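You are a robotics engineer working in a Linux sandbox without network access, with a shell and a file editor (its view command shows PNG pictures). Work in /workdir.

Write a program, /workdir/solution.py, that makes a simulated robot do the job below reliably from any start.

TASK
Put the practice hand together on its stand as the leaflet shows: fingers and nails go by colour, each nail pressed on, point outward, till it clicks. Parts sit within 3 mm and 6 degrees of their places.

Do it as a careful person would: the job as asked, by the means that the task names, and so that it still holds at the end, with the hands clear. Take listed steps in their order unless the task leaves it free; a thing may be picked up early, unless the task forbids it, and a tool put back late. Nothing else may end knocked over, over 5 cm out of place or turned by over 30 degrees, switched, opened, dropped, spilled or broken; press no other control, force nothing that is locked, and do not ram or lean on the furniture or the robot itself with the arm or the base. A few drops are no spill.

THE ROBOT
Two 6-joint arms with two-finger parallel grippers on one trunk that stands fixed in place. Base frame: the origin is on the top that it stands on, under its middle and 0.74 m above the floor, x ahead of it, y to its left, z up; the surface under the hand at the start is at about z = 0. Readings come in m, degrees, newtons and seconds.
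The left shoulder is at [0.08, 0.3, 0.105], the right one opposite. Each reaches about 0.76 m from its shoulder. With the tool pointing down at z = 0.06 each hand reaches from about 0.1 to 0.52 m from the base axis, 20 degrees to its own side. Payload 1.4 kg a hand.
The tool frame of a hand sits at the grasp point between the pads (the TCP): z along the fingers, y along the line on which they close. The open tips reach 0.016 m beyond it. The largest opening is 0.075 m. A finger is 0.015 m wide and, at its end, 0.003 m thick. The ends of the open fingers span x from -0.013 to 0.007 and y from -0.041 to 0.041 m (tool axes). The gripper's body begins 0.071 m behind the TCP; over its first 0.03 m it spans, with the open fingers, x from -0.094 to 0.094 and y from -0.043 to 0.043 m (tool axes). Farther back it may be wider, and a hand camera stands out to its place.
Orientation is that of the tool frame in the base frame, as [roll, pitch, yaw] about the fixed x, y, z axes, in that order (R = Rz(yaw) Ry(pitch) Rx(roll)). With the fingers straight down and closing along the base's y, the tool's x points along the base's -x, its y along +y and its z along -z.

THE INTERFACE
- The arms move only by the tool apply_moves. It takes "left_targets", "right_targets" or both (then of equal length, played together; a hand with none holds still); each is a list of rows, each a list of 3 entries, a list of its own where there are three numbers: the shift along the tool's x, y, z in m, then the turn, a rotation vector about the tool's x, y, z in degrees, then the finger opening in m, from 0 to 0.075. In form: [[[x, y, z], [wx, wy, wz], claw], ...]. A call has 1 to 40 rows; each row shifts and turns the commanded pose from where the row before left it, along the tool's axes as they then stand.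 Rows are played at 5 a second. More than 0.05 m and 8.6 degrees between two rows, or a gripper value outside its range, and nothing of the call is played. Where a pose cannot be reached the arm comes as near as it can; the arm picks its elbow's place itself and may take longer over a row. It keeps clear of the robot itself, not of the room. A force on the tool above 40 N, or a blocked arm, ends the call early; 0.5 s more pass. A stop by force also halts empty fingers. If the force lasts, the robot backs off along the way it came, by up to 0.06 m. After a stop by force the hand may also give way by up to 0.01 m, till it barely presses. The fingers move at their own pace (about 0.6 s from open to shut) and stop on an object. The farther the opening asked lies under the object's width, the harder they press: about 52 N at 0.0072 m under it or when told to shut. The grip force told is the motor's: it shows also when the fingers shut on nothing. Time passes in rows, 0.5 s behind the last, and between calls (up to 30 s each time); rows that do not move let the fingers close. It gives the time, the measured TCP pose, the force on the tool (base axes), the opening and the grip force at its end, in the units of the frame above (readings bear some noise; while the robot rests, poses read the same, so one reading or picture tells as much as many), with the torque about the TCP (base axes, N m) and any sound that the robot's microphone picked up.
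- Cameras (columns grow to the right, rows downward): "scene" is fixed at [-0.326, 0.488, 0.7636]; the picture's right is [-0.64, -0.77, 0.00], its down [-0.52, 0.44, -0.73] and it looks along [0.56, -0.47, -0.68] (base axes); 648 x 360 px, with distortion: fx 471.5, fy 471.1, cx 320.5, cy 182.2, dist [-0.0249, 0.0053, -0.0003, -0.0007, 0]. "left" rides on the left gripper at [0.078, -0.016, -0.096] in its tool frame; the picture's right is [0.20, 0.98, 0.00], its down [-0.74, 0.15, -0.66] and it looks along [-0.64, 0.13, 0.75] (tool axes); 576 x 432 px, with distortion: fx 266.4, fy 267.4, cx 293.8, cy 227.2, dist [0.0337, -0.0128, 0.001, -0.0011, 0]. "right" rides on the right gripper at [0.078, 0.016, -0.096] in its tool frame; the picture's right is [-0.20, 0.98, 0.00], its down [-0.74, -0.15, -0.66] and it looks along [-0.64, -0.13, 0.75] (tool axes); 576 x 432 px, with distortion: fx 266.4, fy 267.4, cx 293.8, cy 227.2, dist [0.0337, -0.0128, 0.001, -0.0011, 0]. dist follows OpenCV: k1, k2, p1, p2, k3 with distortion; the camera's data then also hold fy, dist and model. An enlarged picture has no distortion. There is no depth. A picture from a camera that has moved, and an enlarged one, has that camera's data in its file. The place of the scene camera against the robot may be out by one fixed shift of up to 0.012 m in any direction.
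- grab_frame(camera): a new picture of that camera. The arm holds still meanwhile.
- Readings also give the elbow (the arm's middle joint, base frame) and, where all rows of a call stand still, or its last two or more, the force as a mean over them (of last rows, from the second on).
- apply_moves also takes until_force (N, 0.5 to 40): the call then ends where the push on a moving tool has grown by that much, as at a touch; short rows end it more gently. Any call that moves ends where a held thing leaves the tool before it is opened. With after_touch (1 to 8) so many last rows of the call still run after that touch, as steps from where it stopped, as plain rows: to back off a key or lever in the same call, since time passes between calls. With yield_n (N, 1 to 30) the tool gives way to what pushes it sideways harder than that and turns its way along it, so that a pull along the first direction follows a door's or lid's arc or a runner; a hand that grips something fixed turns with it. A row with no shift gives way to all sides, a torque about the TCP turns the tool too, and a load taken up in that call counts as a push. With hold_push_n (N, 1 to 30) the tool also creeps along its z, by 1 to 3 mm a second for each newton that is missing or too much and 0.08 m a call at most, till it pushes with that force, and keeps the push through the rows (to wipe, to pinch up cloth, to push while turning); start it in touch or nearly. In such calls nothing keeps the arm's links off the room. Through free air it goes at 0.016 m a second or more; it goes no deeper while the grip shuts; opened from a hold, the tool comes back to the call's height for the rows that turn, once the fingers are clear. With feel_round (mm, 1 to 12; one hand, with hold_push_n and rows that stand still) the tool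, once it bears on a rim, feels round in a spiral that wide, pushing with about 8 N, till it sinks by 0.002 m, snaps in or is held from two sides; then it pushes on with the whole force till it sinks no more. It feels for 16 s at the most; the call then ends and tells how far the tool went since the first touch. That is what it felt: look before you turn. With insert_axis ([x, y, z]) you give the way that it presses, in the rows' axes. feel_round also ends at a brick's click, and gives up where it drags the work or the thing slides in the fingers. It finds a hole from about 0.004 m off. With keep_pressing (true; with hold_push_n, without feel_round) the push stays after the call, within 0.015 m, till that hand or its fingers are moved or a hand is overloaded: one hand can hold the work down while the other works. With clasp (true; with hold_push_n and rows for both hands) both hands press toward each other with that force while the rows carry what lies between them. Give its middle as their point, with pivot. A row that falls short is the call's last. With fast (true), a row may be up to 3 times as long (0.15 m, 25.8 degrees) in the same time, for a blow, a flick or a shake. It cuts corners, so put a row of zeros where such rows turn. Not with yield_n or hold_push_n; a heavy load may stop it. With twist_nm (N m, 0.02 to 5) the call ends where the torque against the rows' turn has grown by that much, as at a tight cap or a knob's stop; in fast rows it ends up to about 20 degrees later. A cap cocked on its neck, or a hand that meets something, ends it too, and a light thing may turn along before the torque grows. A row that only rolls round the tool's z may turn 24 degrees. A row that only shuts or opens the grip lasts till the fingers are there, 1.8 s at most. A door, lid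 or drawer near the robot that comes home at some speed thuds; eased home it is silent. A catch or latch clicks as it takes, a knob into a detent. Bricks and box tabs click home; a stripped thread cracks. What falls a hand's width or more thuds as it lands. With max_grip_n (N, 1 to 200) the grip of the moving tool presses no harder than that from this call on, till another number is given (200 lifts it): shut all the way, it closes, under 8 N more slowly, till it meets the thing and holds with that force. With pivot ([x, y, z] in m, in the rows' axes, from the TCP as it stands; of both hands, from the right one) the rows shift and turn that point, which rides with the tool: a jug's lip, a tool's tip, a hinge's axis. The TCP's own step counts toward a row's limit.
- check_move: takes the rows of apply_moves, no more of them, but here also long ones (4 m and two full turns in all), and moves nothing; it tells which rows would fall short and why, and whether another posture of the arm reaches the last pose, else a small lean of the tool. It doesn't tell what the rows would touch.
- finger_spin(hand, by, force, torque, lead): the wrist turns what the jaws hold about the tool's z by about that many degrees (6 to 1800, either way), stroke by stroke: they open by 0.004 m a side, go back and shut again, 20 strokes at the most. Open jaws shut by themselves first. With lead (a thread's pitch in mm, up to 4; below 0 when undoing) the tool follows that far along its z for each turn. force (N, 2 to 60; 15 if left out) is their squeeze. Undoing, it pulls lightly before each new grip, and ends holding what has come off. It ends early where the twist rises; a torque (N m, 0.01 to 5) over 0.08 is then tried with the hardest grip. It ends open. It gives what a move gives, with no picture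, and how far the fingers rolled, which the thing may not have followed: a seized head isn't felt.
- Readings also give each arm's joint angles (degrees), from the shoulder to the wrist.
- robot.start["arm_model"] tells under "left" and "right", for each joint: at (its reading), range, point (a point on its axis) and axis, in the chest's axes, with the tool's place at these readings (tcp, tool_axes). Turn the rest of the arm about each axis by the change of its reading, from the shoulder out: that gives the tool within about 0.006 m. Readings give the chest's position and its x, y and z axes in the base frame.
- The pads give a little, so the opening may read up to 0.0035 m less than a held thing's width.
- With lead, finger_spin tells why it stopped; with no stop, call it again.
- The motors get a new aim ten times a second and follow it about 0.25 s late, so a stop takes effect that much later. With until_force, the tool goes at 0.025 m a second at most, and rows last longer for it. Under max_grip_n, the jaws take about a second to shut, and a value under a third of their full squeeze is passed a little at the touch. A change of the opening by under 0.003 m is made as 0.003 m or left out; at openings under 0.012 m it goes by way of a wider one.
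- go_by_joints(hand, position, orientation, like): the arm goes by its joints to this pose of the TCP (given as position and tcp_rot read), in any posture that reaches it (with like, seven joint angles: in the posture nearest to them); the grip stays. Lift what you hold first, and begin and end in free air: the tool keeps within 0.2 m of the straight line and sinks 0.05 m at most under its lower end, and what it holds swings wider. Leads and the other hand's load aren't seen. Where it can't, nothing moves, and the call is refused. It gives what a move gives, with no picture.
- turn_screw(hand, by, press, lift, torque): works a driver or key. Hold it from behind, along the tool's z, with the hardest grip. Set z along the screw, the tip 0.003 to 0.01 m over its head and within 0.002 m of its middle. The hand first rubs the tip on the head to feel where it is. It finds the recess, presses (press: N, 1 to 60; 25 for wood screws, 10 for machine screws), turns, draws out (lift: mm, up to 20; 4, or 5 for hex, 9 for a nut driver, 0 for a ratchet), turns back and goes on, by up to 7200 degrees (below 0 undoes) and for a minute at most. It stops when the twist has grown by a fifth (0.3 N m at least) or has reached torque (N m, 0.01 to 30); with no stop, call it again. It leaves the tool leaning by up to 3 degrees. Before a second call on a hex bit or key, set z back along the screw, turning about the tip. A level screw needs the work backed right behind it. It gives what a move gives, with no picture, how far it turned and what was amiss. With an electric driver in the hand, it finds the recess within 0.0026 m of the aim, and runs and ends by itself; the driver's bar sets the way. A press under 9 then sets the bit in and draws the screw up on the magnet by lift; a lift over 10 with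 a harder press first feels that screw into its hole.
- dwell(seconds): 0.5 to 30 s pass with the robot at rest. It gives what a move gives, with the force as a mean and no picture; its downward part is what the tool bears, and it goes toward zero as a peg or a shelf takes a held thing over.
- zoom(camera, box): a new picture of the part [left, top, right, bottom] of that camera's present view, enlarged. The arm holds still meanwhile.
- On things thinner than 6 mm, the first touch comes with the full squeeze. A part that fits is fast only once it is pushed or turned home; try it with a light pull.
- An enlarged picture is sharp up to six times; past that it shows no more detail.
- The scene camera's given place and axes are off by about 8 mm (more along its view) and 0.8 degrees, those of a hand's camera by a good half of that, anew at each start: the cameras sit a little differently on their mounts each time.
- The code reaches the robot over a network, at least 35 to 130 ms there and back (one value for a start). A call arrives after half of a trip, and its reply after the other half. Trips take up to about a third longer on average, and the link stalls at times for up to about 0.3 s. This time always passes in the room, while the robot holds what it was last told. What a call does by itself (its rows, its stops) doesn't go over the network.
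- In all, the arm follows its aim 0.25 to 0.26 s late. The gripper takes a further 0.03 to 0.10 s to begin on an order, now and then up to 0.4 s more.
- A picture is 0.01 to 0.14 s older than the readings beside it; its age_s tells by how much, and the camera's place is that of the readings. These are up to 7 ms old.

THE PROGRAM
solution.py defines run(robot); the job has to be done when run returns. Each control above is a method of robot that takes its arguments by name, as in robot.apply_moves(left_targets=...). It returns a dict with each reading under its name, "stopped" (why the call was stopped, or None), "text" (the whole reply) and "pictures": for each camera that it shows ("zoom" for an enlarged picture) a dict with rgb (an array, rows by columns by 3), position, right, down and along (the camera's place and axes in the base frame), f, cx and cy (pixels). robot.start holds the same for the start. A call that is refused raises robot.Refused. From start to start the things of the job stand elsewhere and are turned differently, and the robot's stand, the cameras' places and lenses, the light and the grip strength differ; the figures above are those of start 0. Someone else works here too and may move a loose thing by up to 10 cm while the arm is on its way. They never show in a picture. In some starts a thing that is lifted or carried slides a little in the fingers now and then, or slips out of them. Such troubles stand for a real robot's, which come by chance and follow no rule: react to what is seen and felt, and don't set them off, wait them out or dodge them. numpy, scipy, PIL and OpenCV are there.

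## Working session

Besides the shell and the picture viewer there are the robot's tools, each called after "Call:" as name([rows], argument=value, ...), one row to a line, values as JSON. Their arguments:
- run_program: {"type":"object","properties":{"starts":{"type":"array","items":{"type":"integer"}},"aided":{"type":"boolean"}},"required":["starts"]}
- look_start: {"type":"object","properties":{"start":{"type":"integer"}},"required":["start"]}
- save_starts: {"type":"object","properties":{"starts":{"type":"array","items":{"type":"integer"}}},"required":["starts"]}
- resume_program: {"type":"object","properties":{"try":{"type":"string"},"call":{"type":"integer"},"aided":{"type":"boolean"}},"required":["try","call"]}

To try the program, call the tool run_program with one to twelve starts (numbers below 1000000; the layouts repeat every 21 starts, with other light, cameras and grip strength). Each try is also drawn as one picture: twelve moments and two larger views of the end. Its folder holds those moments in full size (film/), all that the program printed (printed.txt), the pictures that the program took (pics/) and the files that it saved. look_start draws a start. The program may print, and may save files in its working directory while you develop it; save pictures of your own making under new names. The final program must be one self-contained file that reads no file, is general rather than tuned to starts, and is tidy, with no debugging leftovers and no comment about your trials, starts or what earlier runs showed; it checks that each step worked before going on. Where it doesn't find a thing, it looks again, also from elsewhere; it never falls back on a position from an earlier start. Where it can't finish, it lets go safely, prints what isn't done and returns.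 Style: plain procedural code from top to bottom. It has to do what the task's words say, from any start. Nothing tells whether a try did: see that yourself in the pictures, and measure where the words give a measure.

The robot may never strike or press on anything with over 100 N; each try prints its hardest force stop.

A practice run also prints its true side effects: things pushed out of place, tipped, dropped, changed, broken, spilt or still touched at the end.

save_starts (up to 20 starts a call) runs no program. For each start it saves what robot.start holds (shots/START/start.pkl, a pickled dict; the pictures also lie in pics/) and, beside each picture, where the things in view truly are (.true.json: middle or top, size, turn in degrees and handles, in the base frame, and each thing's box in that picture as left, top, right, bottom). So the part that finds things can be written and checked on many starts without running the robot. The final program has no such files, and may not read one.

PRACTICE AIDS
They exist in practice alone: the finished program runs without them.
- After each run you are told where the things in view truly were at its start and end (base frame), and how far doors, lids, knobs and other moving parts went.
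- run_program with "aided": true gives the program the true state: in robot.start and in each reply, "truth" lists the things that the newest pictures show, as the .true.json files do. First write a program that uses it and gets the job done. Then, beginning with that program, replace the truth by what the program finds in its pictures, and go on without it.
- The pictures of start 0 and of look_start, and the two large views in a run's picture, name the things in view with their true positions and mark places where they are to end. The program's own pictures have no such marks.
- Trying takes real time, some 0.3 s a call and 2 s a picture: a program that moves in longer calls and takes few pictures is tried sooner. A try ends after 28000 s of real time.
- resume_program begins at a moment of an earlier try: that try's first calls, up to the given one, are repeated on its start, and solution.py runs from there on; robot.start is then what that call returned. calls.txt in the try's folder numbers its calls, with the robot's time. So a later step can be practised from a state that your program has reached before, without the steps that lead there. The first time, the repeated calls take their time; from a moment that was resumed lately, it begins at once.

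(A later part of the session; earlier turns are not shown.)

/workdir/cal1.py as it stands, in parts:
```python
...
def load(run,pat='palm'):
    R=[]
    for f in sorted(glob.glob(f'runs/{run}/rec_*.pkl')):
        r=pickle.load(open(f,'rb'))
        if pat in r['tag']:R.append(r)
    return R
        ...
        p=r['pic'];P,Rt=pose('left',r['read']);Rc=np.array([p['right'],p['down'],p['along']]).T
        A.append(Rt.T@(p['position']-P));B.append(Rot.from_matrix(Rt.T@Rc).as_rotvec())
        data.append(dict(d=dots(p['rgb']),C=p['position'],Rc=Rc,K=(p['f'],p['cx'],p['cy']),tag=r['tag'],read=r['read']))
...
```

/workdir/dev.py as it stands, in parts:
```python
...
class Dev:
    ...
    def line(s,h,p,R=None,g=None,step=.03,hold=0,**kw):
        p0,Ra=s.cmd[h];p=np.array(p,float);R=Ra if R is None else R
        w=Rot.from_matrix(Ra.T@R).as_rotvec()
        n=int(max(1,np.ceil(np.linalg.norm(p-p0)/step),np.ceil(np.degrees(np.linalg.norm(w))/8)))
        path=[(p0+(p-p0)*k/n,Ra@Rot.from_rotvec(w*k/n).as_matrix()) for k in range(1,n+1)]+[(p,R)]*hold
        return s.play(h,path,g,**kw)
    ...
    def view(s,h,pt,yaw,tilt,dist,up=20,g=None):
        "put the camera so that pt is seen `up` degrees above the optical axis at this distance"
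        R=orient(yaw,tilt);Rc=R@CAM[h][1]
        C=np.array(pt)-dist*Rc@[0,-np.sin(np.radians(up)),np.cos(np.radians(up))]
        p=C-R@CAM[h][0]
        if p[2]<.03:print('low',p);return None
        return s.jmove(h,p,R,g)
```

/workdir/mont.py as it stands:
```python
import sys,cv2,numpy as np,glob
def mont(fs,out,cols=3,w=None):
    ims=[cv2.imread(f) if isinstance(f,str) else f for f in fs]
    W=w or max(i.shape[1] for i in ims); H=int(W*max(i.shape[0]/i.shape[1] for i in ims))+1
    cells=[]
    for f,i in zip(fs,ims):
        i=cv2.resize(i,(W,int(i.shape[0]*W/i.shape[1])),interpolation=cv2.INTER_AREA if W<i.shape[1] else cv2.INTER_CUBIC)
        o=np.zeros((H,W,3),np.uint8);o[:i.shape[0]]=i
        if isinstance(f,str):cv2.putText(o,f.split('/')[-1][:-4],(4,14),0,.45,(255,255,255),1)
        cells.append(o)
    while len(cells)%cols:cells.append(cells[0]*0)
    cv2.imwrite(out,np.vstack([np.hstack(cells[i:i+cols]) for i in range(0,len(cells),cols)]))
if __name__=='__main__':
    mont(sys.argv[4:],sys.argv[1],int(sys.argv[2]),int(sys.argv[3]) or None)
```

View /workdir/v/a.png

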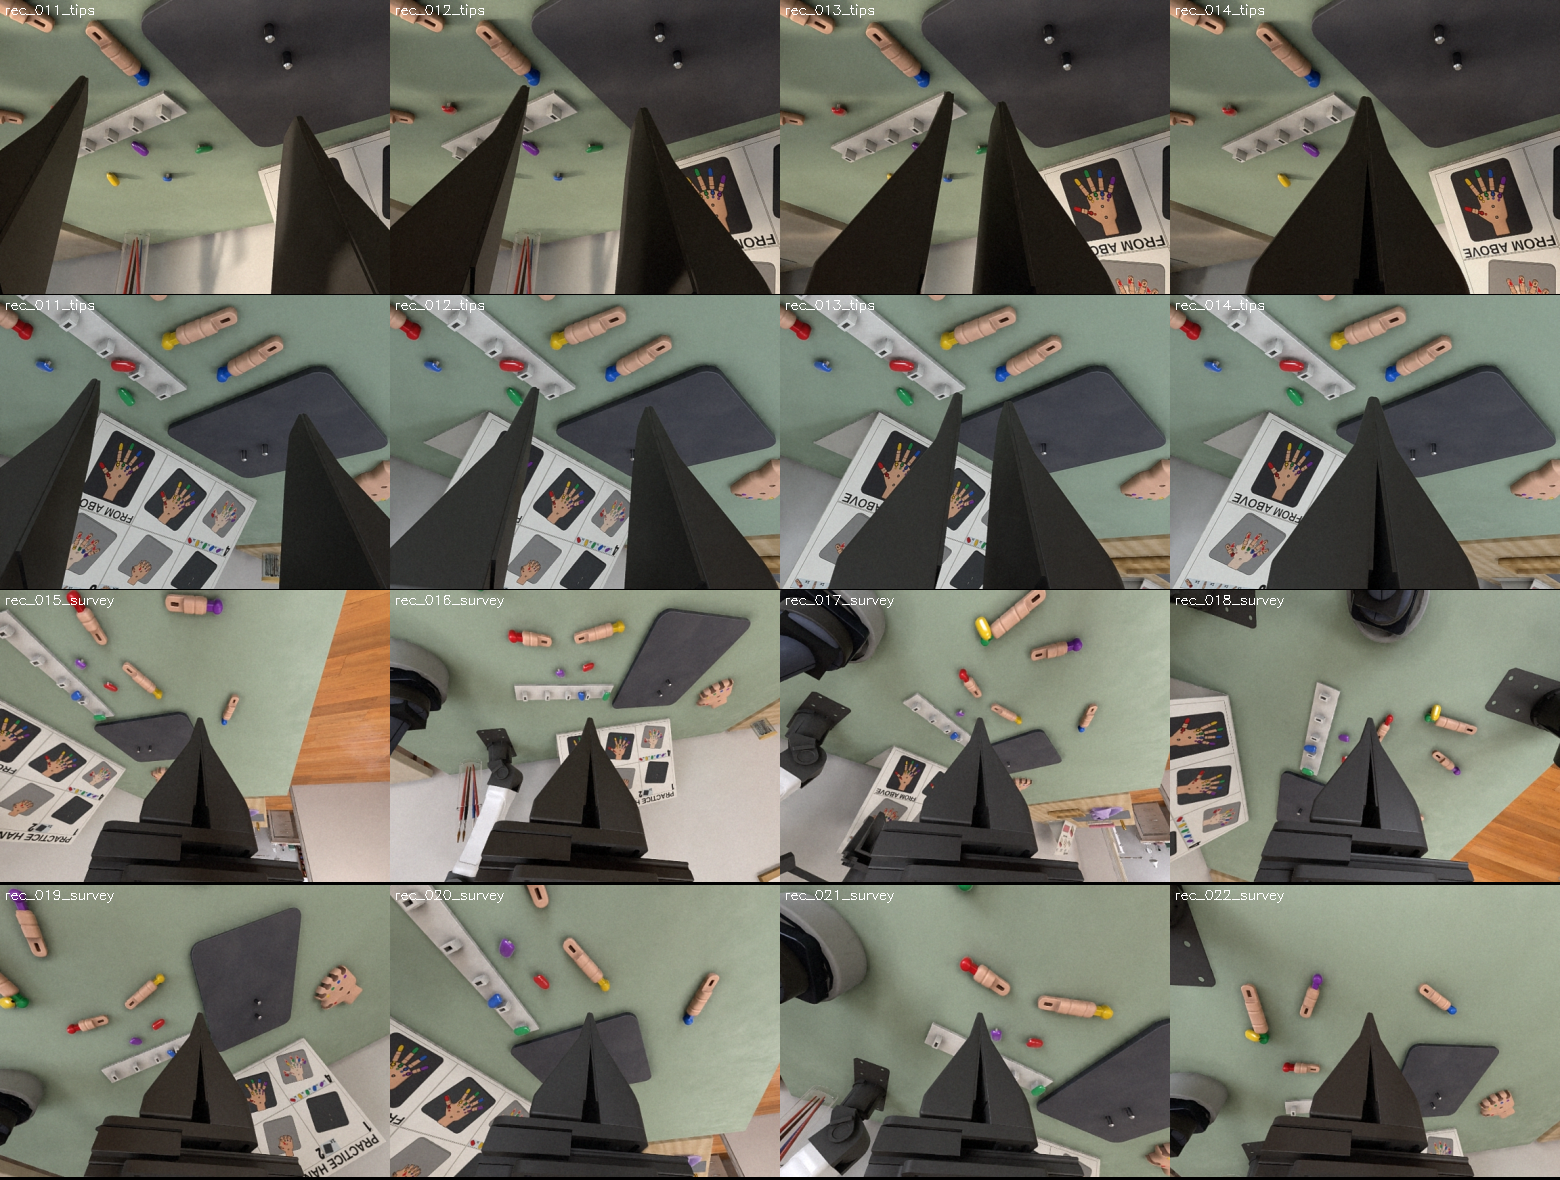

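```bash
cd /workdir; cat > col1.py <<'E'
from dev import *
import glob
import matplotlib
E
python3 -c "import matplotlib" 2>&1; python3 -c "import numba" 2>&1; cat > col1.py <<'E'
from dev import *
import glob
cells=[]
for run in sorted(glob.glob('runs/011_start*')):
    for cam in ('scene','left','right'):
        recs=[pickle.load(open(f,'rb')) for f in sorted(glob.glob(run+'/rec_*.pkl'))]
        ims=[r['pic']['rgb'] for r in recs if r['cam']==cam]
        px=np.concatenate([cv2.cvtColor(cv2.GaussianBlur(i,(0,0),.7).astype(np.float32)/255,cv2.COLOR_RGB2HSV).reshape(-1,3) for i in ims])
        px=px[px[:,2]>.15]
        Hh,_,_=np.histogram2d(px[:,1],px[:,0],bins=(100,360),range=((0,1),(0,360)))
        im=cv2.applyColorMap(np.clip(np.log1p(Hh[::-1])*26,0,255).astype(np.uint8),cv2.COLORMAP_INFERNO)
        im=cv2.resize(im,(500,140))
        for h in range(0,360,30):cv2.line(im,(int(h/360*500),132),(int(h/360*500),140),(255,255,255))
        cv2.putText(im,run[9:]+cam,(330,135),0,.4,(255,255,255));cells.append(im)
cv2.imwrite('v/a.png',np.vstack([np.hstack(cells[i:i+3]) for i in range(0,24,3)]))
E
python3 col1.py
```

```text
Traceback (most recent call last):
  File "<string>", line 1, in <module>
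    import matplotlib
ModuleNotFoundError: No module named 'matplotlib'
Traceback (most recent call last):
  File "<string>", line 1, in <module>
    import numba
ModuleNotFoundError: No module named 'numba'
```

View /workdir/v/a.png

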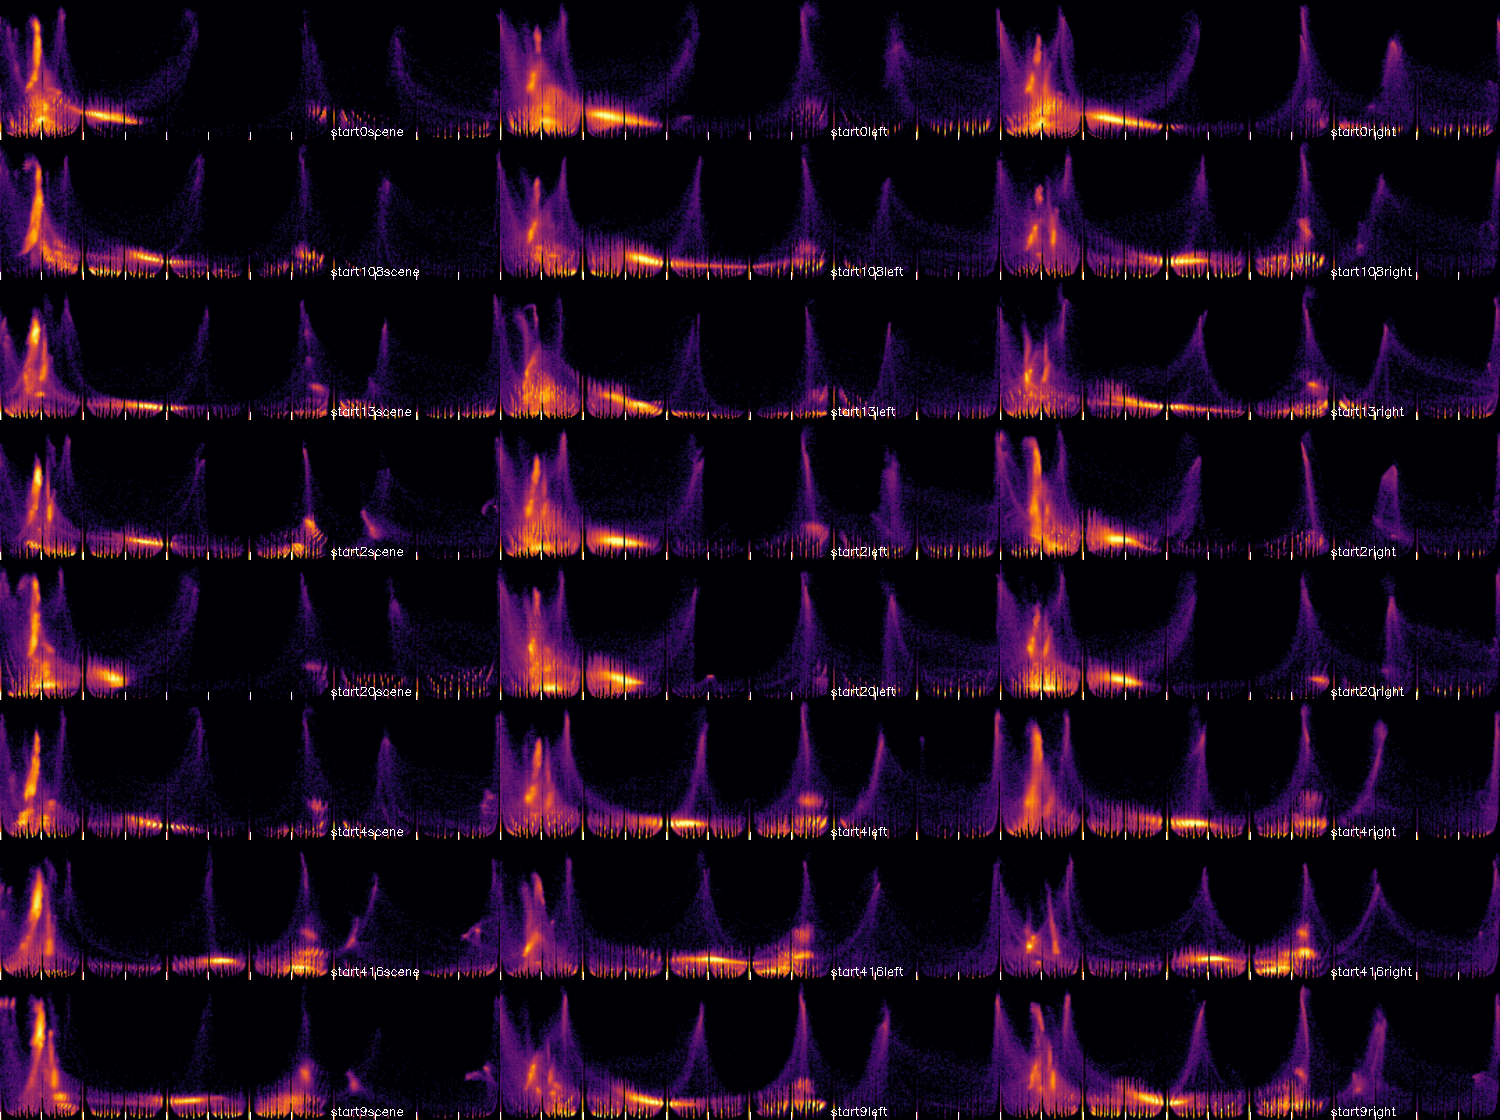

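```bash
cd /workdir; cat > g1.py <<'E'
from dev import *
import glob
ims=[]
for run,n in (('011_start20',11),('011_start20',13),('011_start108',11),('011_start13',11)):
    r=pickle.load(open(glob.glob(f'runs/{run}/rec_{n:03d}.pkl')[0],'rb'));i=r['pic']['rgb'];print(r['cam'],r['pic']['f'],r['pic']['cx'],r['pic']['cy'],r['read'][r['cam']+'_opening'])
    i=(255*(i/255.)**.5).astype(np.uint8)[:,:,::-1]
    ims.append(cv2.resize(i[60:330,60:520],None,fx=1.7,fy=1.7,interpolation=cv2.INTER_CUBIC))
cv2.imwrite('v/a.png',np.vstack([np.hstack(ims[:2]),np.hstack(ims[2:])]))
E
python3 g1.py
```

```text
left 533.7 285.0 215.2 0.075
left 533.7 285.0 215.2 0.0159
left 533.7 285.0 215.2 0.075
left 533.7 285.0 215.2 0.075
```

View /workdir/v/a.png

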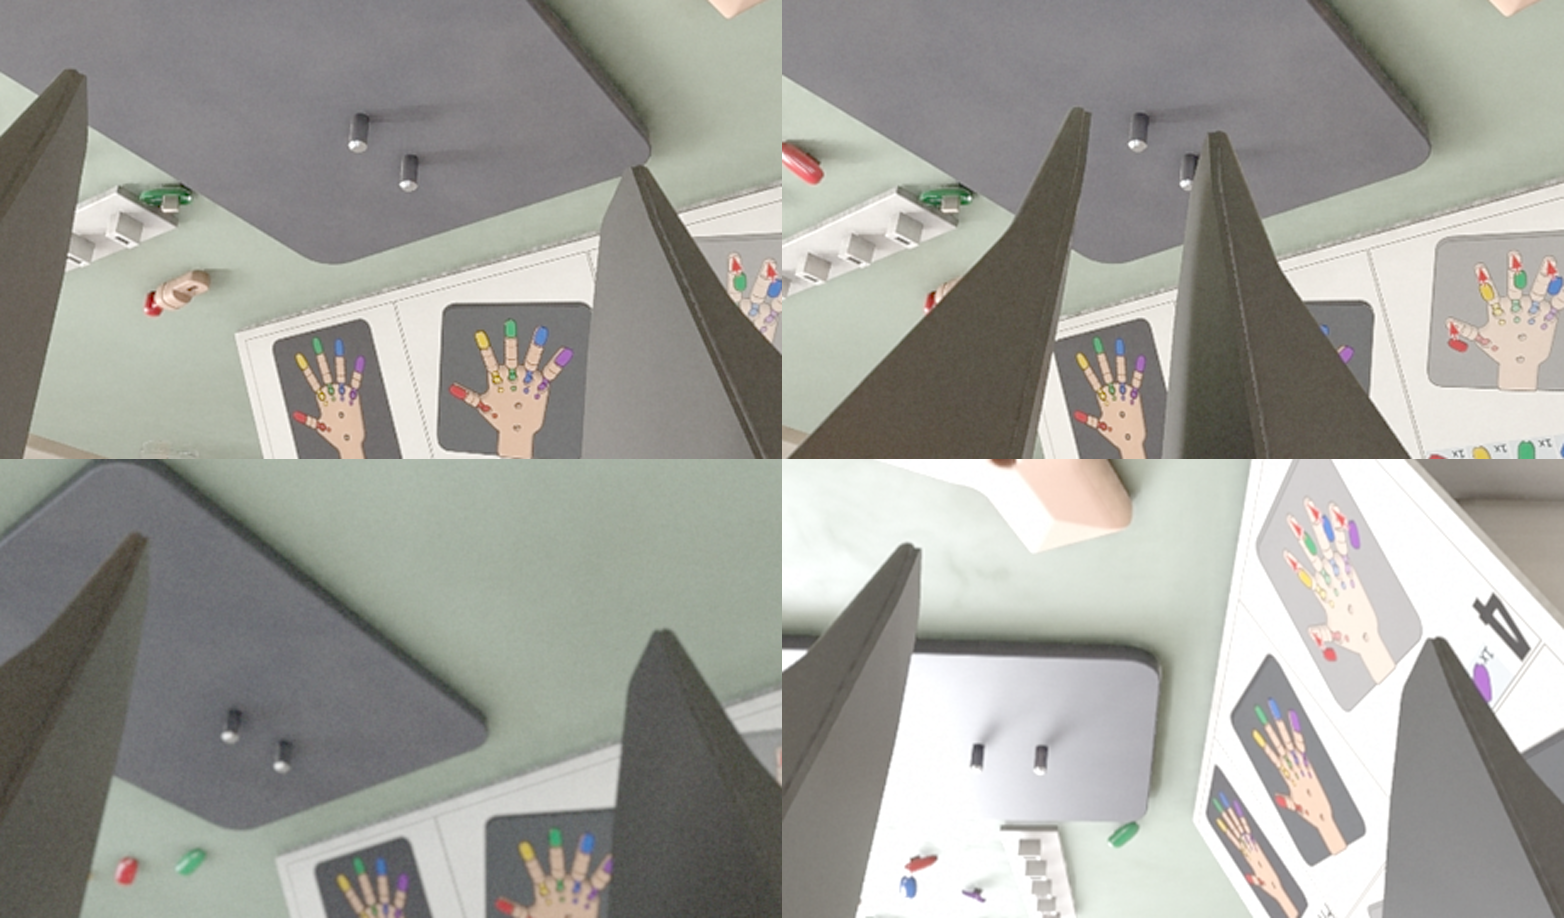

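```bash
cd /workdir; cat > core.py <<'E'
import numpy as np, cv2, pickle, glob
from types import SimpleNamespace as Record
from scipy.spatial.transform import Rotation
from scipy.optimize import least_squares
np.set_printoptions(precision=4,suppress=True,linewidth=200)
def frame(R=np.eye(3),p=(0,0,0)):
    T=np.eye(4);T[:3,:3]=R;T[:3,3]=p;return T
def inv(T):return frame(T[:3,:3].T,-T[:3,:3].T@T[:3,3])
def carry(T,P):return np.asarray(P,float)@T[:3,:3].T+T[:3,3]
def turn(w):return cv2.Rodrigues(np.asarray(w,float))[0]
def nudge(T,v):return T@frame(turn(v[3:]),v[:3])
def project(view,P):
    c=carry(inv(view.T),P);return c[...,:2]/c[...,2:]*view.f+view.c
def sample(img,uv):
    s=uv.shape[:-1];m=uv.reshape(-1,2).astype(np.float32);n=len(m);m=np.vstack([m,np.zeros((-n%256,2),np.float32)]).reshape(-1,256,2)
    o=cv2.remap(img,m,None,cv2.INTER_LINEAR,borderMode=cv2.BORDER_REPLICATE)
    return o.reshape((-1,)+img.shape[2:])[:n].reshape(s+img.shape[2:])
def edges(img,uv,n,reach):
    s=np.arange(-reach-1,reach+1.1,.5);t=n[:,::-1]*[1,-1]
    prof=sum(sample(img,uv[:,None]+k*t[:,None]+s[None,:,None]*n[:,None]) for k in (-1.5,0,1.5))/3
    g=prof[:,2:]-prof[:,:-2];s=s[1:-1]
    g=np.linalg.norm(g,axis=2) if g.ndim==3 else np.abs(g)
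    i=np.clip(np.argmax(g*np.exp(-.5*(s/reach/.9)**2),1),1,len(s)-2);k=np.arange(len(uv))
    a,b,c=g[k,i-1],g[k,i],g[k,i+1]
    return s[i]+.25*np.clip((a-c)/np.minimum(a-2*b+c,-1e-6),-2,2),b
MOUNT={'left':frame(turn([-.5993,-.4878,1.304]),[.0783,-.0163,-.0958]),'right':frame(turn([-.5993,-.4878,1.304]),[.0783,.0163,-.0958])}
_m=np.diag([1.,-1,1]);MOUNT['right'][:3,:3]=_m@MOUNT['left'][:3,:3]@np.diag([-1.,1,1])
def load(f):
    r=pickle.load(open(f,'rb'));p=r['pic'];rgb=p['rgb']
    if 'dist' in p:
        K=np.array([[p['f'],0,p['cx']],[0,p['fy'],p['cy']],[0,0,1]]);K2=K.copy();K2[1,1]=p['f'];rgb=cv2.undistort(rgb,K,p['dist'],None,K2)
    u,_,vt=np.linalg.svd(np.array([p['right'],p['down'],p['along']]).T)
    return Record(rgb=rgb,img=cv2.GaussianBlur(rgb.astype(np.float32)/255,(0,0),.7),f=p['f'],c=np.array([p['cx'],p['cy']]),T=frame(u@vt,p['position']),cam=r['cam'],read=r['read'],tag=r['tag'],truth=r['truth'],file=f)
def views(run,tag=None):
    fs=sorted(glob.glob(f'runs/{run}/rec_*.png'))
    return [load(f.rsplit('_',1)[0]+'.pkl') for f in fs if tag is None or f.rsplit('_',1)[1][:-4] in tag.split(',')]
def draw(view,pts,col=(0,255,255),im=None,k=2,gamma=.7):
    if im is None:im=cv2.resize((255*(view.rgb[:,:,::-1]/255.)**gamma).astype(np.uint8),None,fx=k,fy=k,interpolation=cv2.INTER_CUBIC)
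    for u in np.reshape(pts,(-1,2)):
        if np.isfinite(u).all() and abs(u).max()<1e4:cv2.circle(im,(int(round((u[0]+.5)*k*8-4)),int(round((u[1]+.5)*k*8-4))),8,col,-1,cv2.LINE_AA,3)
    return im
E
cat > g2.py <<'E'
from core import *
from mont import mont
# jaw outline: outer-far, kink, tip outer, tip inner, rear corner, hypotenuse-far  (x, t, z)
J0=np.array([[.006,.020,-.035],[.005,.0075,-.010],[.004,.0025,.014],[.004,0,.014],[-.005,0,.014],[-.045,.001,-.035]])
N=[10,10,2,4,14]
def jaw(J,o):
    P=[];D=[]
    for s in (-1,1):
        V=J*[1,s,1]+[0,s*o/2,0]
        for a,b,n in zip(V,V[1:],N):
            P+= [a+(b-a)*(k+.5)/n for k in range(n)];D+=[(b-a)/np.linalg.norm(b-a)]*n
    return np.array(P),np.array(D)
def use(o,hand):
    seg=np.tile(np.repeat(range(5),N),2);s=np.repeat([-1,1],sum(N));cy=MOUNT[hand][1,3]
    return (seg<3)|((o>.03)&(s*(s*o/2-cy)>.012))
def pn(v,P,D):
    uv=project(v,P);t=project(v,P+D*1e-4)-uv;t/=np.linalg.norm(t,axis=1)[:,None];return uv,t[:,::-1]*[1,-1]
groups=[]
for run in sorted(glob.glob('runs/011_start*')):
    V=views(run[5:],'tips')
    for h in ('left','right'):
        g=[v for v in V if v.cam==h]
        for v in g:v.o=v.read[h+'_opening'];v.img=np.sqrt(v.img)
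        groups.append(Record(h=h,V=g,m=np.zeros(6),run=run))
J=J0.copy()
G=np.stack(np.meshgrid(*[np.arange(-.016,.0161,.0012)]*3),-1).reshape(-1,3)
for g in groups:
    sc=0
    for v in g.V:
        v.T=MOUNT[g.h];P,D=jaw(J,v.o);k=use(v.o,g.h);P,D=P[k][::2],D[k][::2];uv,n=pn(v,P,D)
        b=cv2.GaussianBlur(v.img.mean(2),(0,0),2.5);gr=np.dstack([cv2.Sobel(b,-1,1,0),cv2.Sobel(b,-1,0,1)])
        s=sample(gr,project(v,P[None]-G[:,None]));sc=sc+np.minimum(np.abs((s*n).sum(-1)),.15).sum(1)
    g.m[:3]=G[np.argmax(sc)]
def cam(g,m):
    M=MOUNT[g.h];return frame(M[:3,:3]@turn(m[3:]),M[:3,3]+m[:3])
for it,reach in enumerate((10,8,6,4,3,3,2)):
    obs=[]
    for gi,g in enumerate(groups):
        for v in g.V:
            v.T=cam(g,g.m);P,D=jaw(J,v.o);uv,n=pn(v,P,D);d,w=edges(v.img,uv,n,reach)
            k=use(v.o,g.h)&(w>.015)&(uv>3).all(1)&(uv<[572,428]).all(1);obs.append((gi,v,k,(uv+n*d[:,None])[k],n[k]))
    def res(x):
        Jx=x[:18].reshape(6,3);m=x[18:].reshape(-1,6);out=[]
        for gi,v,k,e,n in obs:
            v.T=cam(groups[gi],m[gi]);out.append(((project(v,jaw(Jx,v.o)[0][k])-e)*n).sum(1))
        return np.r_[np.concatenate(out),(m/[.006,.006,.006,.006,.006,.006]).ravel()*.5,(Jx-J0).ravel()/.01,(Jx[[0,5],2]-J0[[0,5],2])*1e4,Jx[3,1]*1e4]
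    s=least_squares(res,np.r_[J.ravel(),np.ravel([g.m for g in groups])],loss='soft_l1',f_scale=.5,x_scale=.001,max_nfev=6);J=s.x[:18].reshape(6,3)
    for g,m in zip(groups,s.x[18:].reshape(-1,6)):g.m=m
    print(reach,np.median(np.abs(s.fun)))
print(J*1e3)
for g in groups:print(g.run,g.h,(g.m[:3]*1e3).round(1),np.degrees(g.m[3:]).round(2))
ims=[]
for g in groups[2:8:2]:
    for v in g.V[:3:2]:
        v.T=cam(g,g.m);ims.append(draw(v,project(v,jaw(J,v.o)[0][use(v.o,g.h)])))
mont(ims,'v/a.png',2,750)
E
time python3 g2.py
```

```text
10 1.4242733071002653
8 0.8766920148860904
6 0.7299326866077005
4 0.6459075502748007
3 0.5798330998398791
3 0.5403376318838713
2 0.46786056892441197
[[  6.6502  15.6254 -34.2549]
 [  6.4257   7.1932 -13.692 ]
 [  6.3965   2.3278  13.5449]
 [  5.3113  -0.0499  14.0796]
 [ -6.4694  -0.5302  11.9897]
 [-48.476    1.7886 -34.9989]]
runs/011_start0 left [-3.1  0.5  2.1] [-0.13  0.28 -0.4 ]
runs/011_start0 right [-0.3  1.7 -0.4] [-0.13 -0.05 -0.36]
runs/011_start108 left [-3.8 -1.  -2.7] [ 0.09 -0.39 -0.37]
runs/011_start108 right [-2.5 -0.3  5.6] [ 0.25 -0.01 -0.33]
runs/011_start13 left [-2.8 -0.9 -1.7] [ 0.09  0.01 -0.03]
runs/011_start13 right [-4.1  3.9  5.2] [ 0.01 -0.17  0.38]
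runs/011_start2 left [-1.7  1.4 -1.2] [-0.26 -0.14 -0.16]
runs/011_start2 right [-5.2  3.7  2.5] [0.12 0.5  0.  ]
runs/011_start20 left [-7.   5.1  3.6] [-0.03 -0.15  0.32]
runs/011_start20 right [-2.8 -5.5 -4.4] [0.07 0.38 0.15]
runs/011_start4 left [-0.2 -2.5 -0.9] [ 0.13 -0.01  0.42]
runs/011_start4 right [ 5.7  1.5 -3.9] [0.31 0.07 0.15]
runs/011_start416 left [-1.3  2.7 -5.6] [-0.13  0.07  0.33]
runs/011_start416 right [-0.3 -2.   2.3] [-0.15  0.09 -0.31]
runs/011_start9 left [-4.3  1.7  4.9] [-0.05 -0.13  0.39]
runs/011_start9 right [-5.7 -0.1  2.4] [-0.18 -0.09 -0.5 ]
real	0m49.718s
user	0m51.888s
sys	0m0.371s
```

View /workdir/v/a.png

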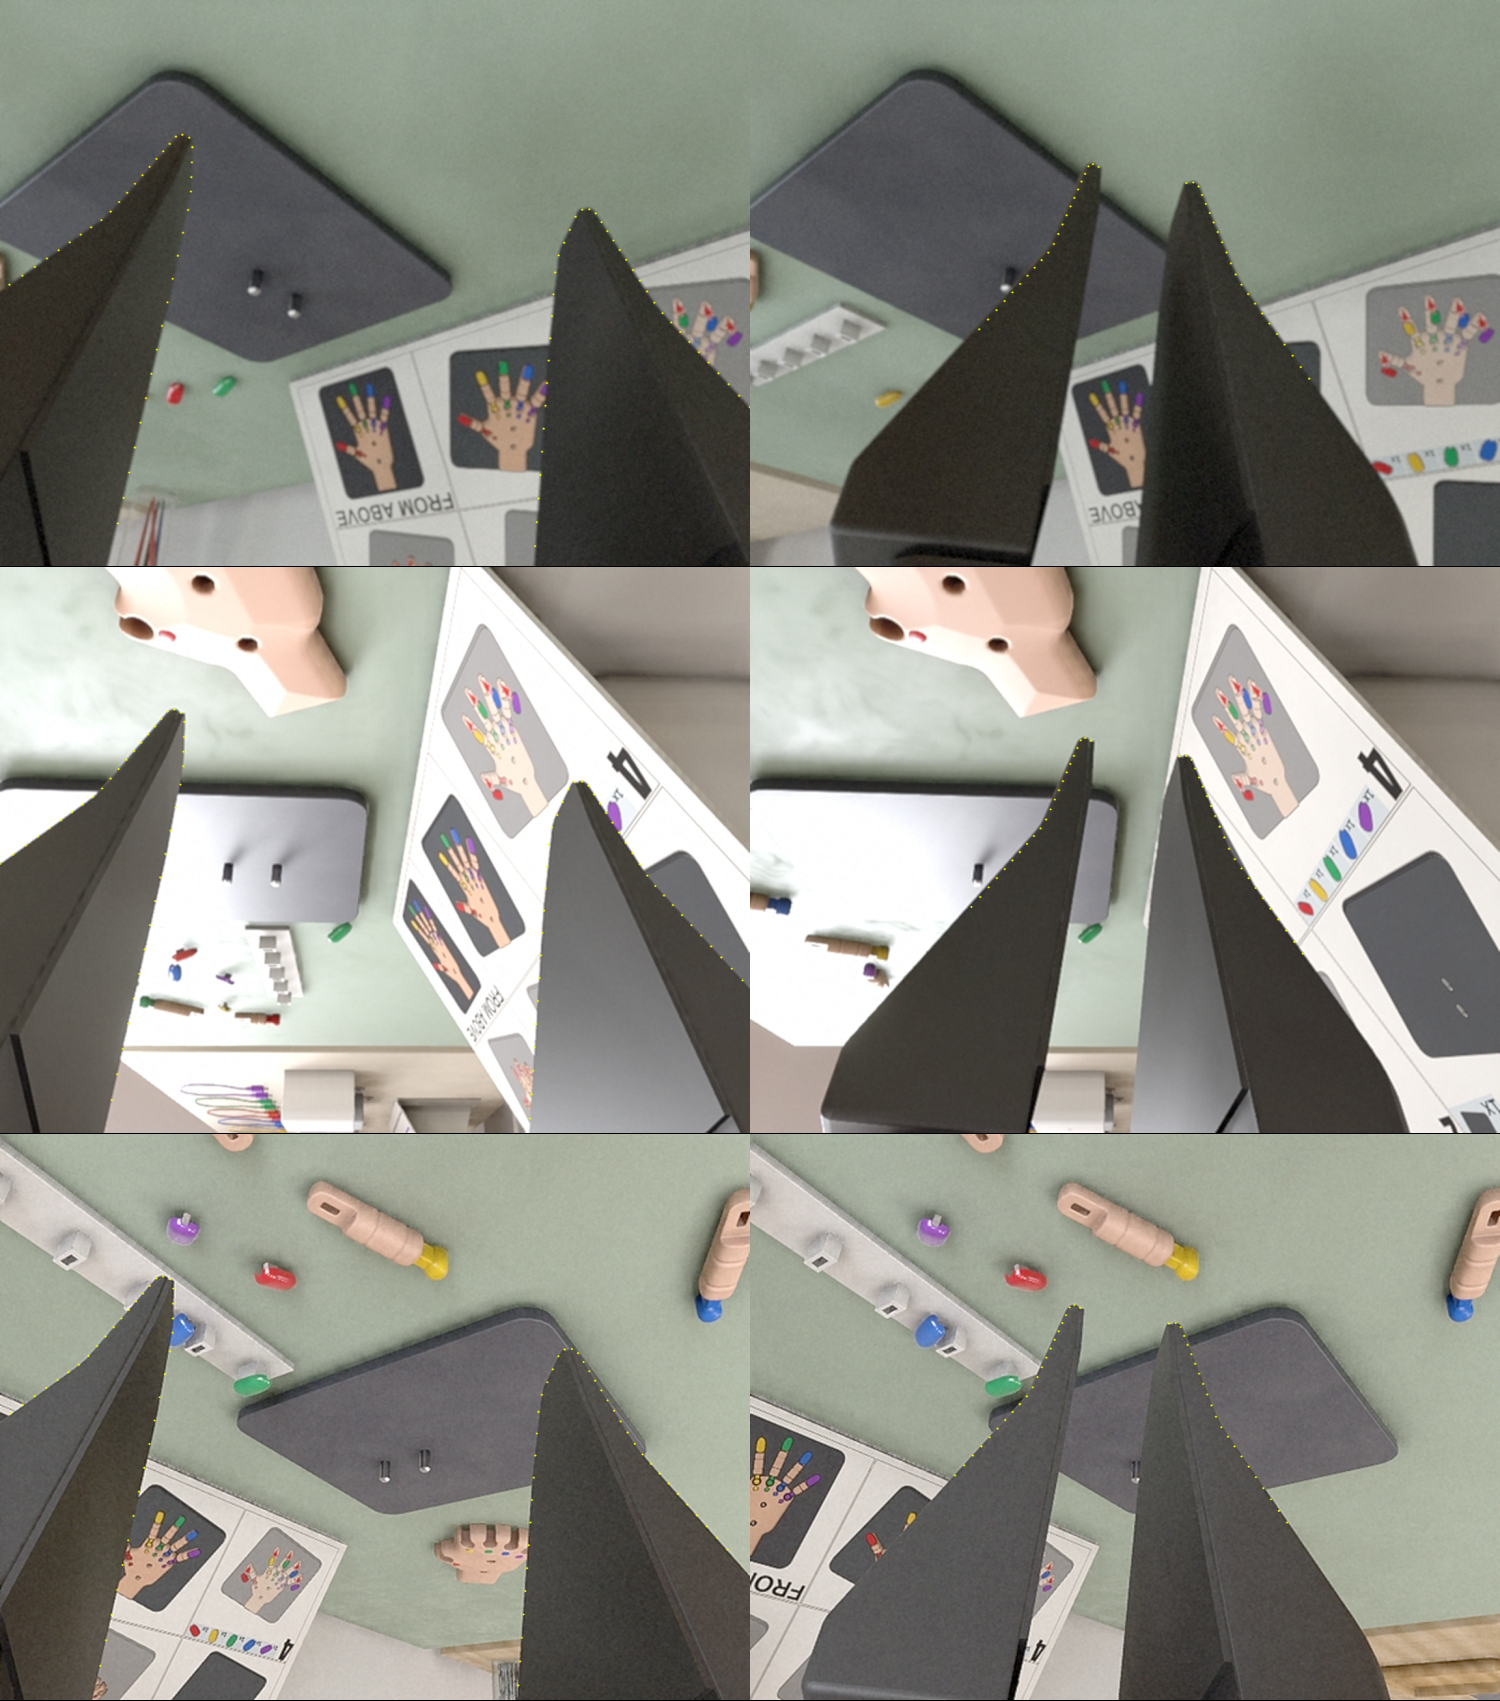

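```bash
cd /workdir; python3 - <<'E'
s=open('g2.py').read()
s=s.replace("J0=np.array([[.006,.020,-.035],[.005,.0075,-.010],[.004,.0025,.014],[.004,0,.014],[-.005,0,.014],[-.045,.001,-.035]])\nN=[10,10,2,4,14]",
"J0=np.array([[.0066,.0156,-.034],[.0065,.0105,-.022],[.0064,.0072,-.0137],[.0064,.005,-.003],[.0064,.0023,.0135],[.0053,0,.014],[-.0065,0,.012],[-.027,.001,-.011],[-.0485,.0018,-.035]])\nN=[5,4,4,8,2,4,7,7]")
s=s.replace("range(5),N","range(8),N").replace("seg<3","seg<5").replace("x[:18].reshape(6,3)","x[:27].reshape(9,3)").replace("x[18:]","x[27:]").replace("(Jx[[0,5],2]-J0[[0,5],2])*1e4,Jx[3,1]*1e4","(Jx[[0,1,3,7,8],2]-J0[[0,1,3,7,8],2])*1e4,Jx[5,1]*1e4,(Jx[5,[0,2]]-[.006,.0145])*1e4")
s=s.replace("(10,8,6,4,3,3,2)","(8,5,4,3,3,2,2)").replace("loss='soft_l1',f_scale=.5,x_scale=.001,max_nfev=6","loss='soft_l1',f_scale=.5,x_scale='jac',max_nfev=10")
s=s.replace("ims=[]\n","pickle.dump({(g.run[5:],g.h):g.m for g in groups},open('v/mounts.pkl','wb'))\nims=[]\n")
open('g2.py','w').write(s)
E
time python3 g2.py
cat > sv1.py <<'E'
from core import *
from mont import mont
HUE={'red':358,'yellow':46,'green':143,'blue':219,'purple':277}
def table_gain(imgs):
    px=np.concatenate([i[::3,::3].reshape(-1,3) for i in imgs]);px=px[(px.max(1)<.93)&(px[:,1]>.25)]
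    c=np.log(px[:,[0,2]]/px[:,1:2]+1e-3);c=c[(c.sum(1)<-.17)&(c[:,0]<.03)&(c>-.5).all(1)]
    m=np.median(c,0)
    return np.exp(np.array([-.14-m[0],0,-.16-m[1]])).astype(np.float32),m
def classify(img):
    H,S,V=cv2.split(cv2.cvtColor(img,cv2.COLOR_RGB2HSV));out={}
    for c,h in HUE.items():
        dh=np.abs((H-h+180)%360-180)
        w,s={'red':(13,.5),'yellow':(11,.48),'green':(25,.38),'blue':(18,.45),'purple':(22,.35)}[c]
        out[c]=(dh<w)&(S>s)&(V>.14)
    out['skin']=(np.abs(H-21)<11)&(S>.22)&(S<.68)&(V>.2)&~out['red']&~out['yellow']
    out['table']=(np.abs(H-112)<50)&(S>.06)&(S<.33)&(V>.15)
    return out
if __name__=='__main__':
    ims=[]
    for run in sorted(glob.glob('runs/011_start*')):
        V=views(run[5:],'survey,tile,scene0')
        for cam in ('scene','left','right'):
            g=[v for v in V if v.cam==cam];gain,m=table_gain([v.img for v in g]);print(run,cam,m)
            if cam=='scene':v=g[5]
            else:v=g[len(g)//2]
            if cam==('left' if '13' not in run else 'right'):continue
            M=classify(v.img*gain);o=(v.img*gain*120).astype(np.uint8)
            for c,col in dict(red=(255,0,0),yellow=(255,255,0),green=(0,255,0),blue=(0,80,255),purple=(255,0,255),skin=(255,190,160),table=(40,90,90)).items():o[M[c]]=col
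            ims.append(o[:,:,::-1])
    mont(ims,'v/a.png',4,400)
E
python3 sv1.py
```

```text
8 0.59409716448629
5 0.5336695886233975
4 0.527960918211496
3 0.5105046310094478
3 0.5107051381507395
2 0.45252793254602985
2 0.43693860042399335
[[  7.7656  15.3847 -34.    ]
 [  7.4783  10.5156 -21.9994]
 [  7.2377   7.1318 -13.2529]
 [  6.9296   5.5196  -3.0005]
 [  7.0725   2.333   13.9601]
 [  6.0008  -0.0113  14.4705]
 [ -5.1985  -0.1918  13.7399]
 [-26.9216   0.5427 -10.9721]
 [-48.3523   2.1068 -35.    ]]
runs/011_start0 left [-2.1  0.4  2.8] [-0.33  0.31 -0.49]
runs/011_start0 right [0.7 1.2 0. ] [-0.23  0.19 -0.36]
runs/011_start108 left [-2.9 -0.2 -2.6] [ 0.16 -0.76 -0.39]
runs/011_start108 right [-1.9 -0.6  5.7] [ 0.38  0.11 -0.37]
runs/011_start13 left [-2.  -0.4 -1.5] [ 0.12 -0.19 -0.06]
runs/011_start13 right [-3.5  3.9  5.4] [ 0.09 -0.18  0.45]
runs/011_start2 left [-0.3  2.3 -0.5] [-0.57 -0.58 -0.13]
runs/011_start2 right [-4.2  2.8  2.6] [ 0.16  0.93 -0.05]
runs/011_start20 left [-6.1  5.3  4. ] [-0.11 -0.27  0.32]
runs/011_start20 right [-1.7 -6.9 -4.1] [-0.03  1.    0.  ]
runs/011_start4 left [ 0.7 -2.  -0.7] [ 0.15 -0.28  0.41]
runs/011_start4 right [ 6.2  1.2 -4. ] [0.51 0.18 0.16]
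runs/011_start416 left [-0.2  3.2 -5.1] [-0.3  -0.15  0.33]
runs/011_start416 right [ 0.7 -2.6  2.8] [-0.26  0.36 -0.34]
runs/011_start9 left [-3.3  2.4  5.4] [-0.15 -0.43  0.43]
runs/011_start9 right [-4.7 -0.6  2.8] [-0.26  0.17 -0.5 ]
runs/011_start0 scene [-0.0411 -0.1876]
runs/011_start0 left [-0.052  -0.1816]
runs/011_start0 right [-0.0529 -0.1585]
runs/011_start108 scene [-0.1292 -0.1628]
runs/011_start108 left [-0.1124 -0.1451]
runs/011_start108 right [-0.1408 -0.1189]
runs/011_start13 scene [-0.0814 -0.1007]
runs/011_start13 left [-0.0734 -0.1254]
runs/011_start13 right [-0.0932 -0.0955]
runs/011_start2 scene [-0.1017 -0.1358]
runs/011_start2 left [-0.0581 -0.1415]
runs/011_start2 right [-0.0657 -0.1597]
runs/011_start20 scene [-0.0547 -0.1682]
runs/011_start20 left [-0.0694 -0.1562]
runs/011_start20 right [-0.0685 -0.1529]
runs/011_start4 scene [-0.0974 -0.1071]
runs/011_start4 left [-0.1222 -0.0974]
runs/011_start4 right [-0.127  -0.0899]
runs/011_start416 scene [-0.1469 -0.048 ]
runs/011_start416 left [-0.158  -0.0667]
runs/011_start416 right [-0.1645 -0.0688]
runs/011_start9 scene [-0.1449 -0.109 ]
runs/011_start9 left [-0.1132 -0.1309]
runs/011_start9 right [-0.1274 -0.1342]
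real	1m34.996s
user	1m40.757s
sys	0m0.492s
```

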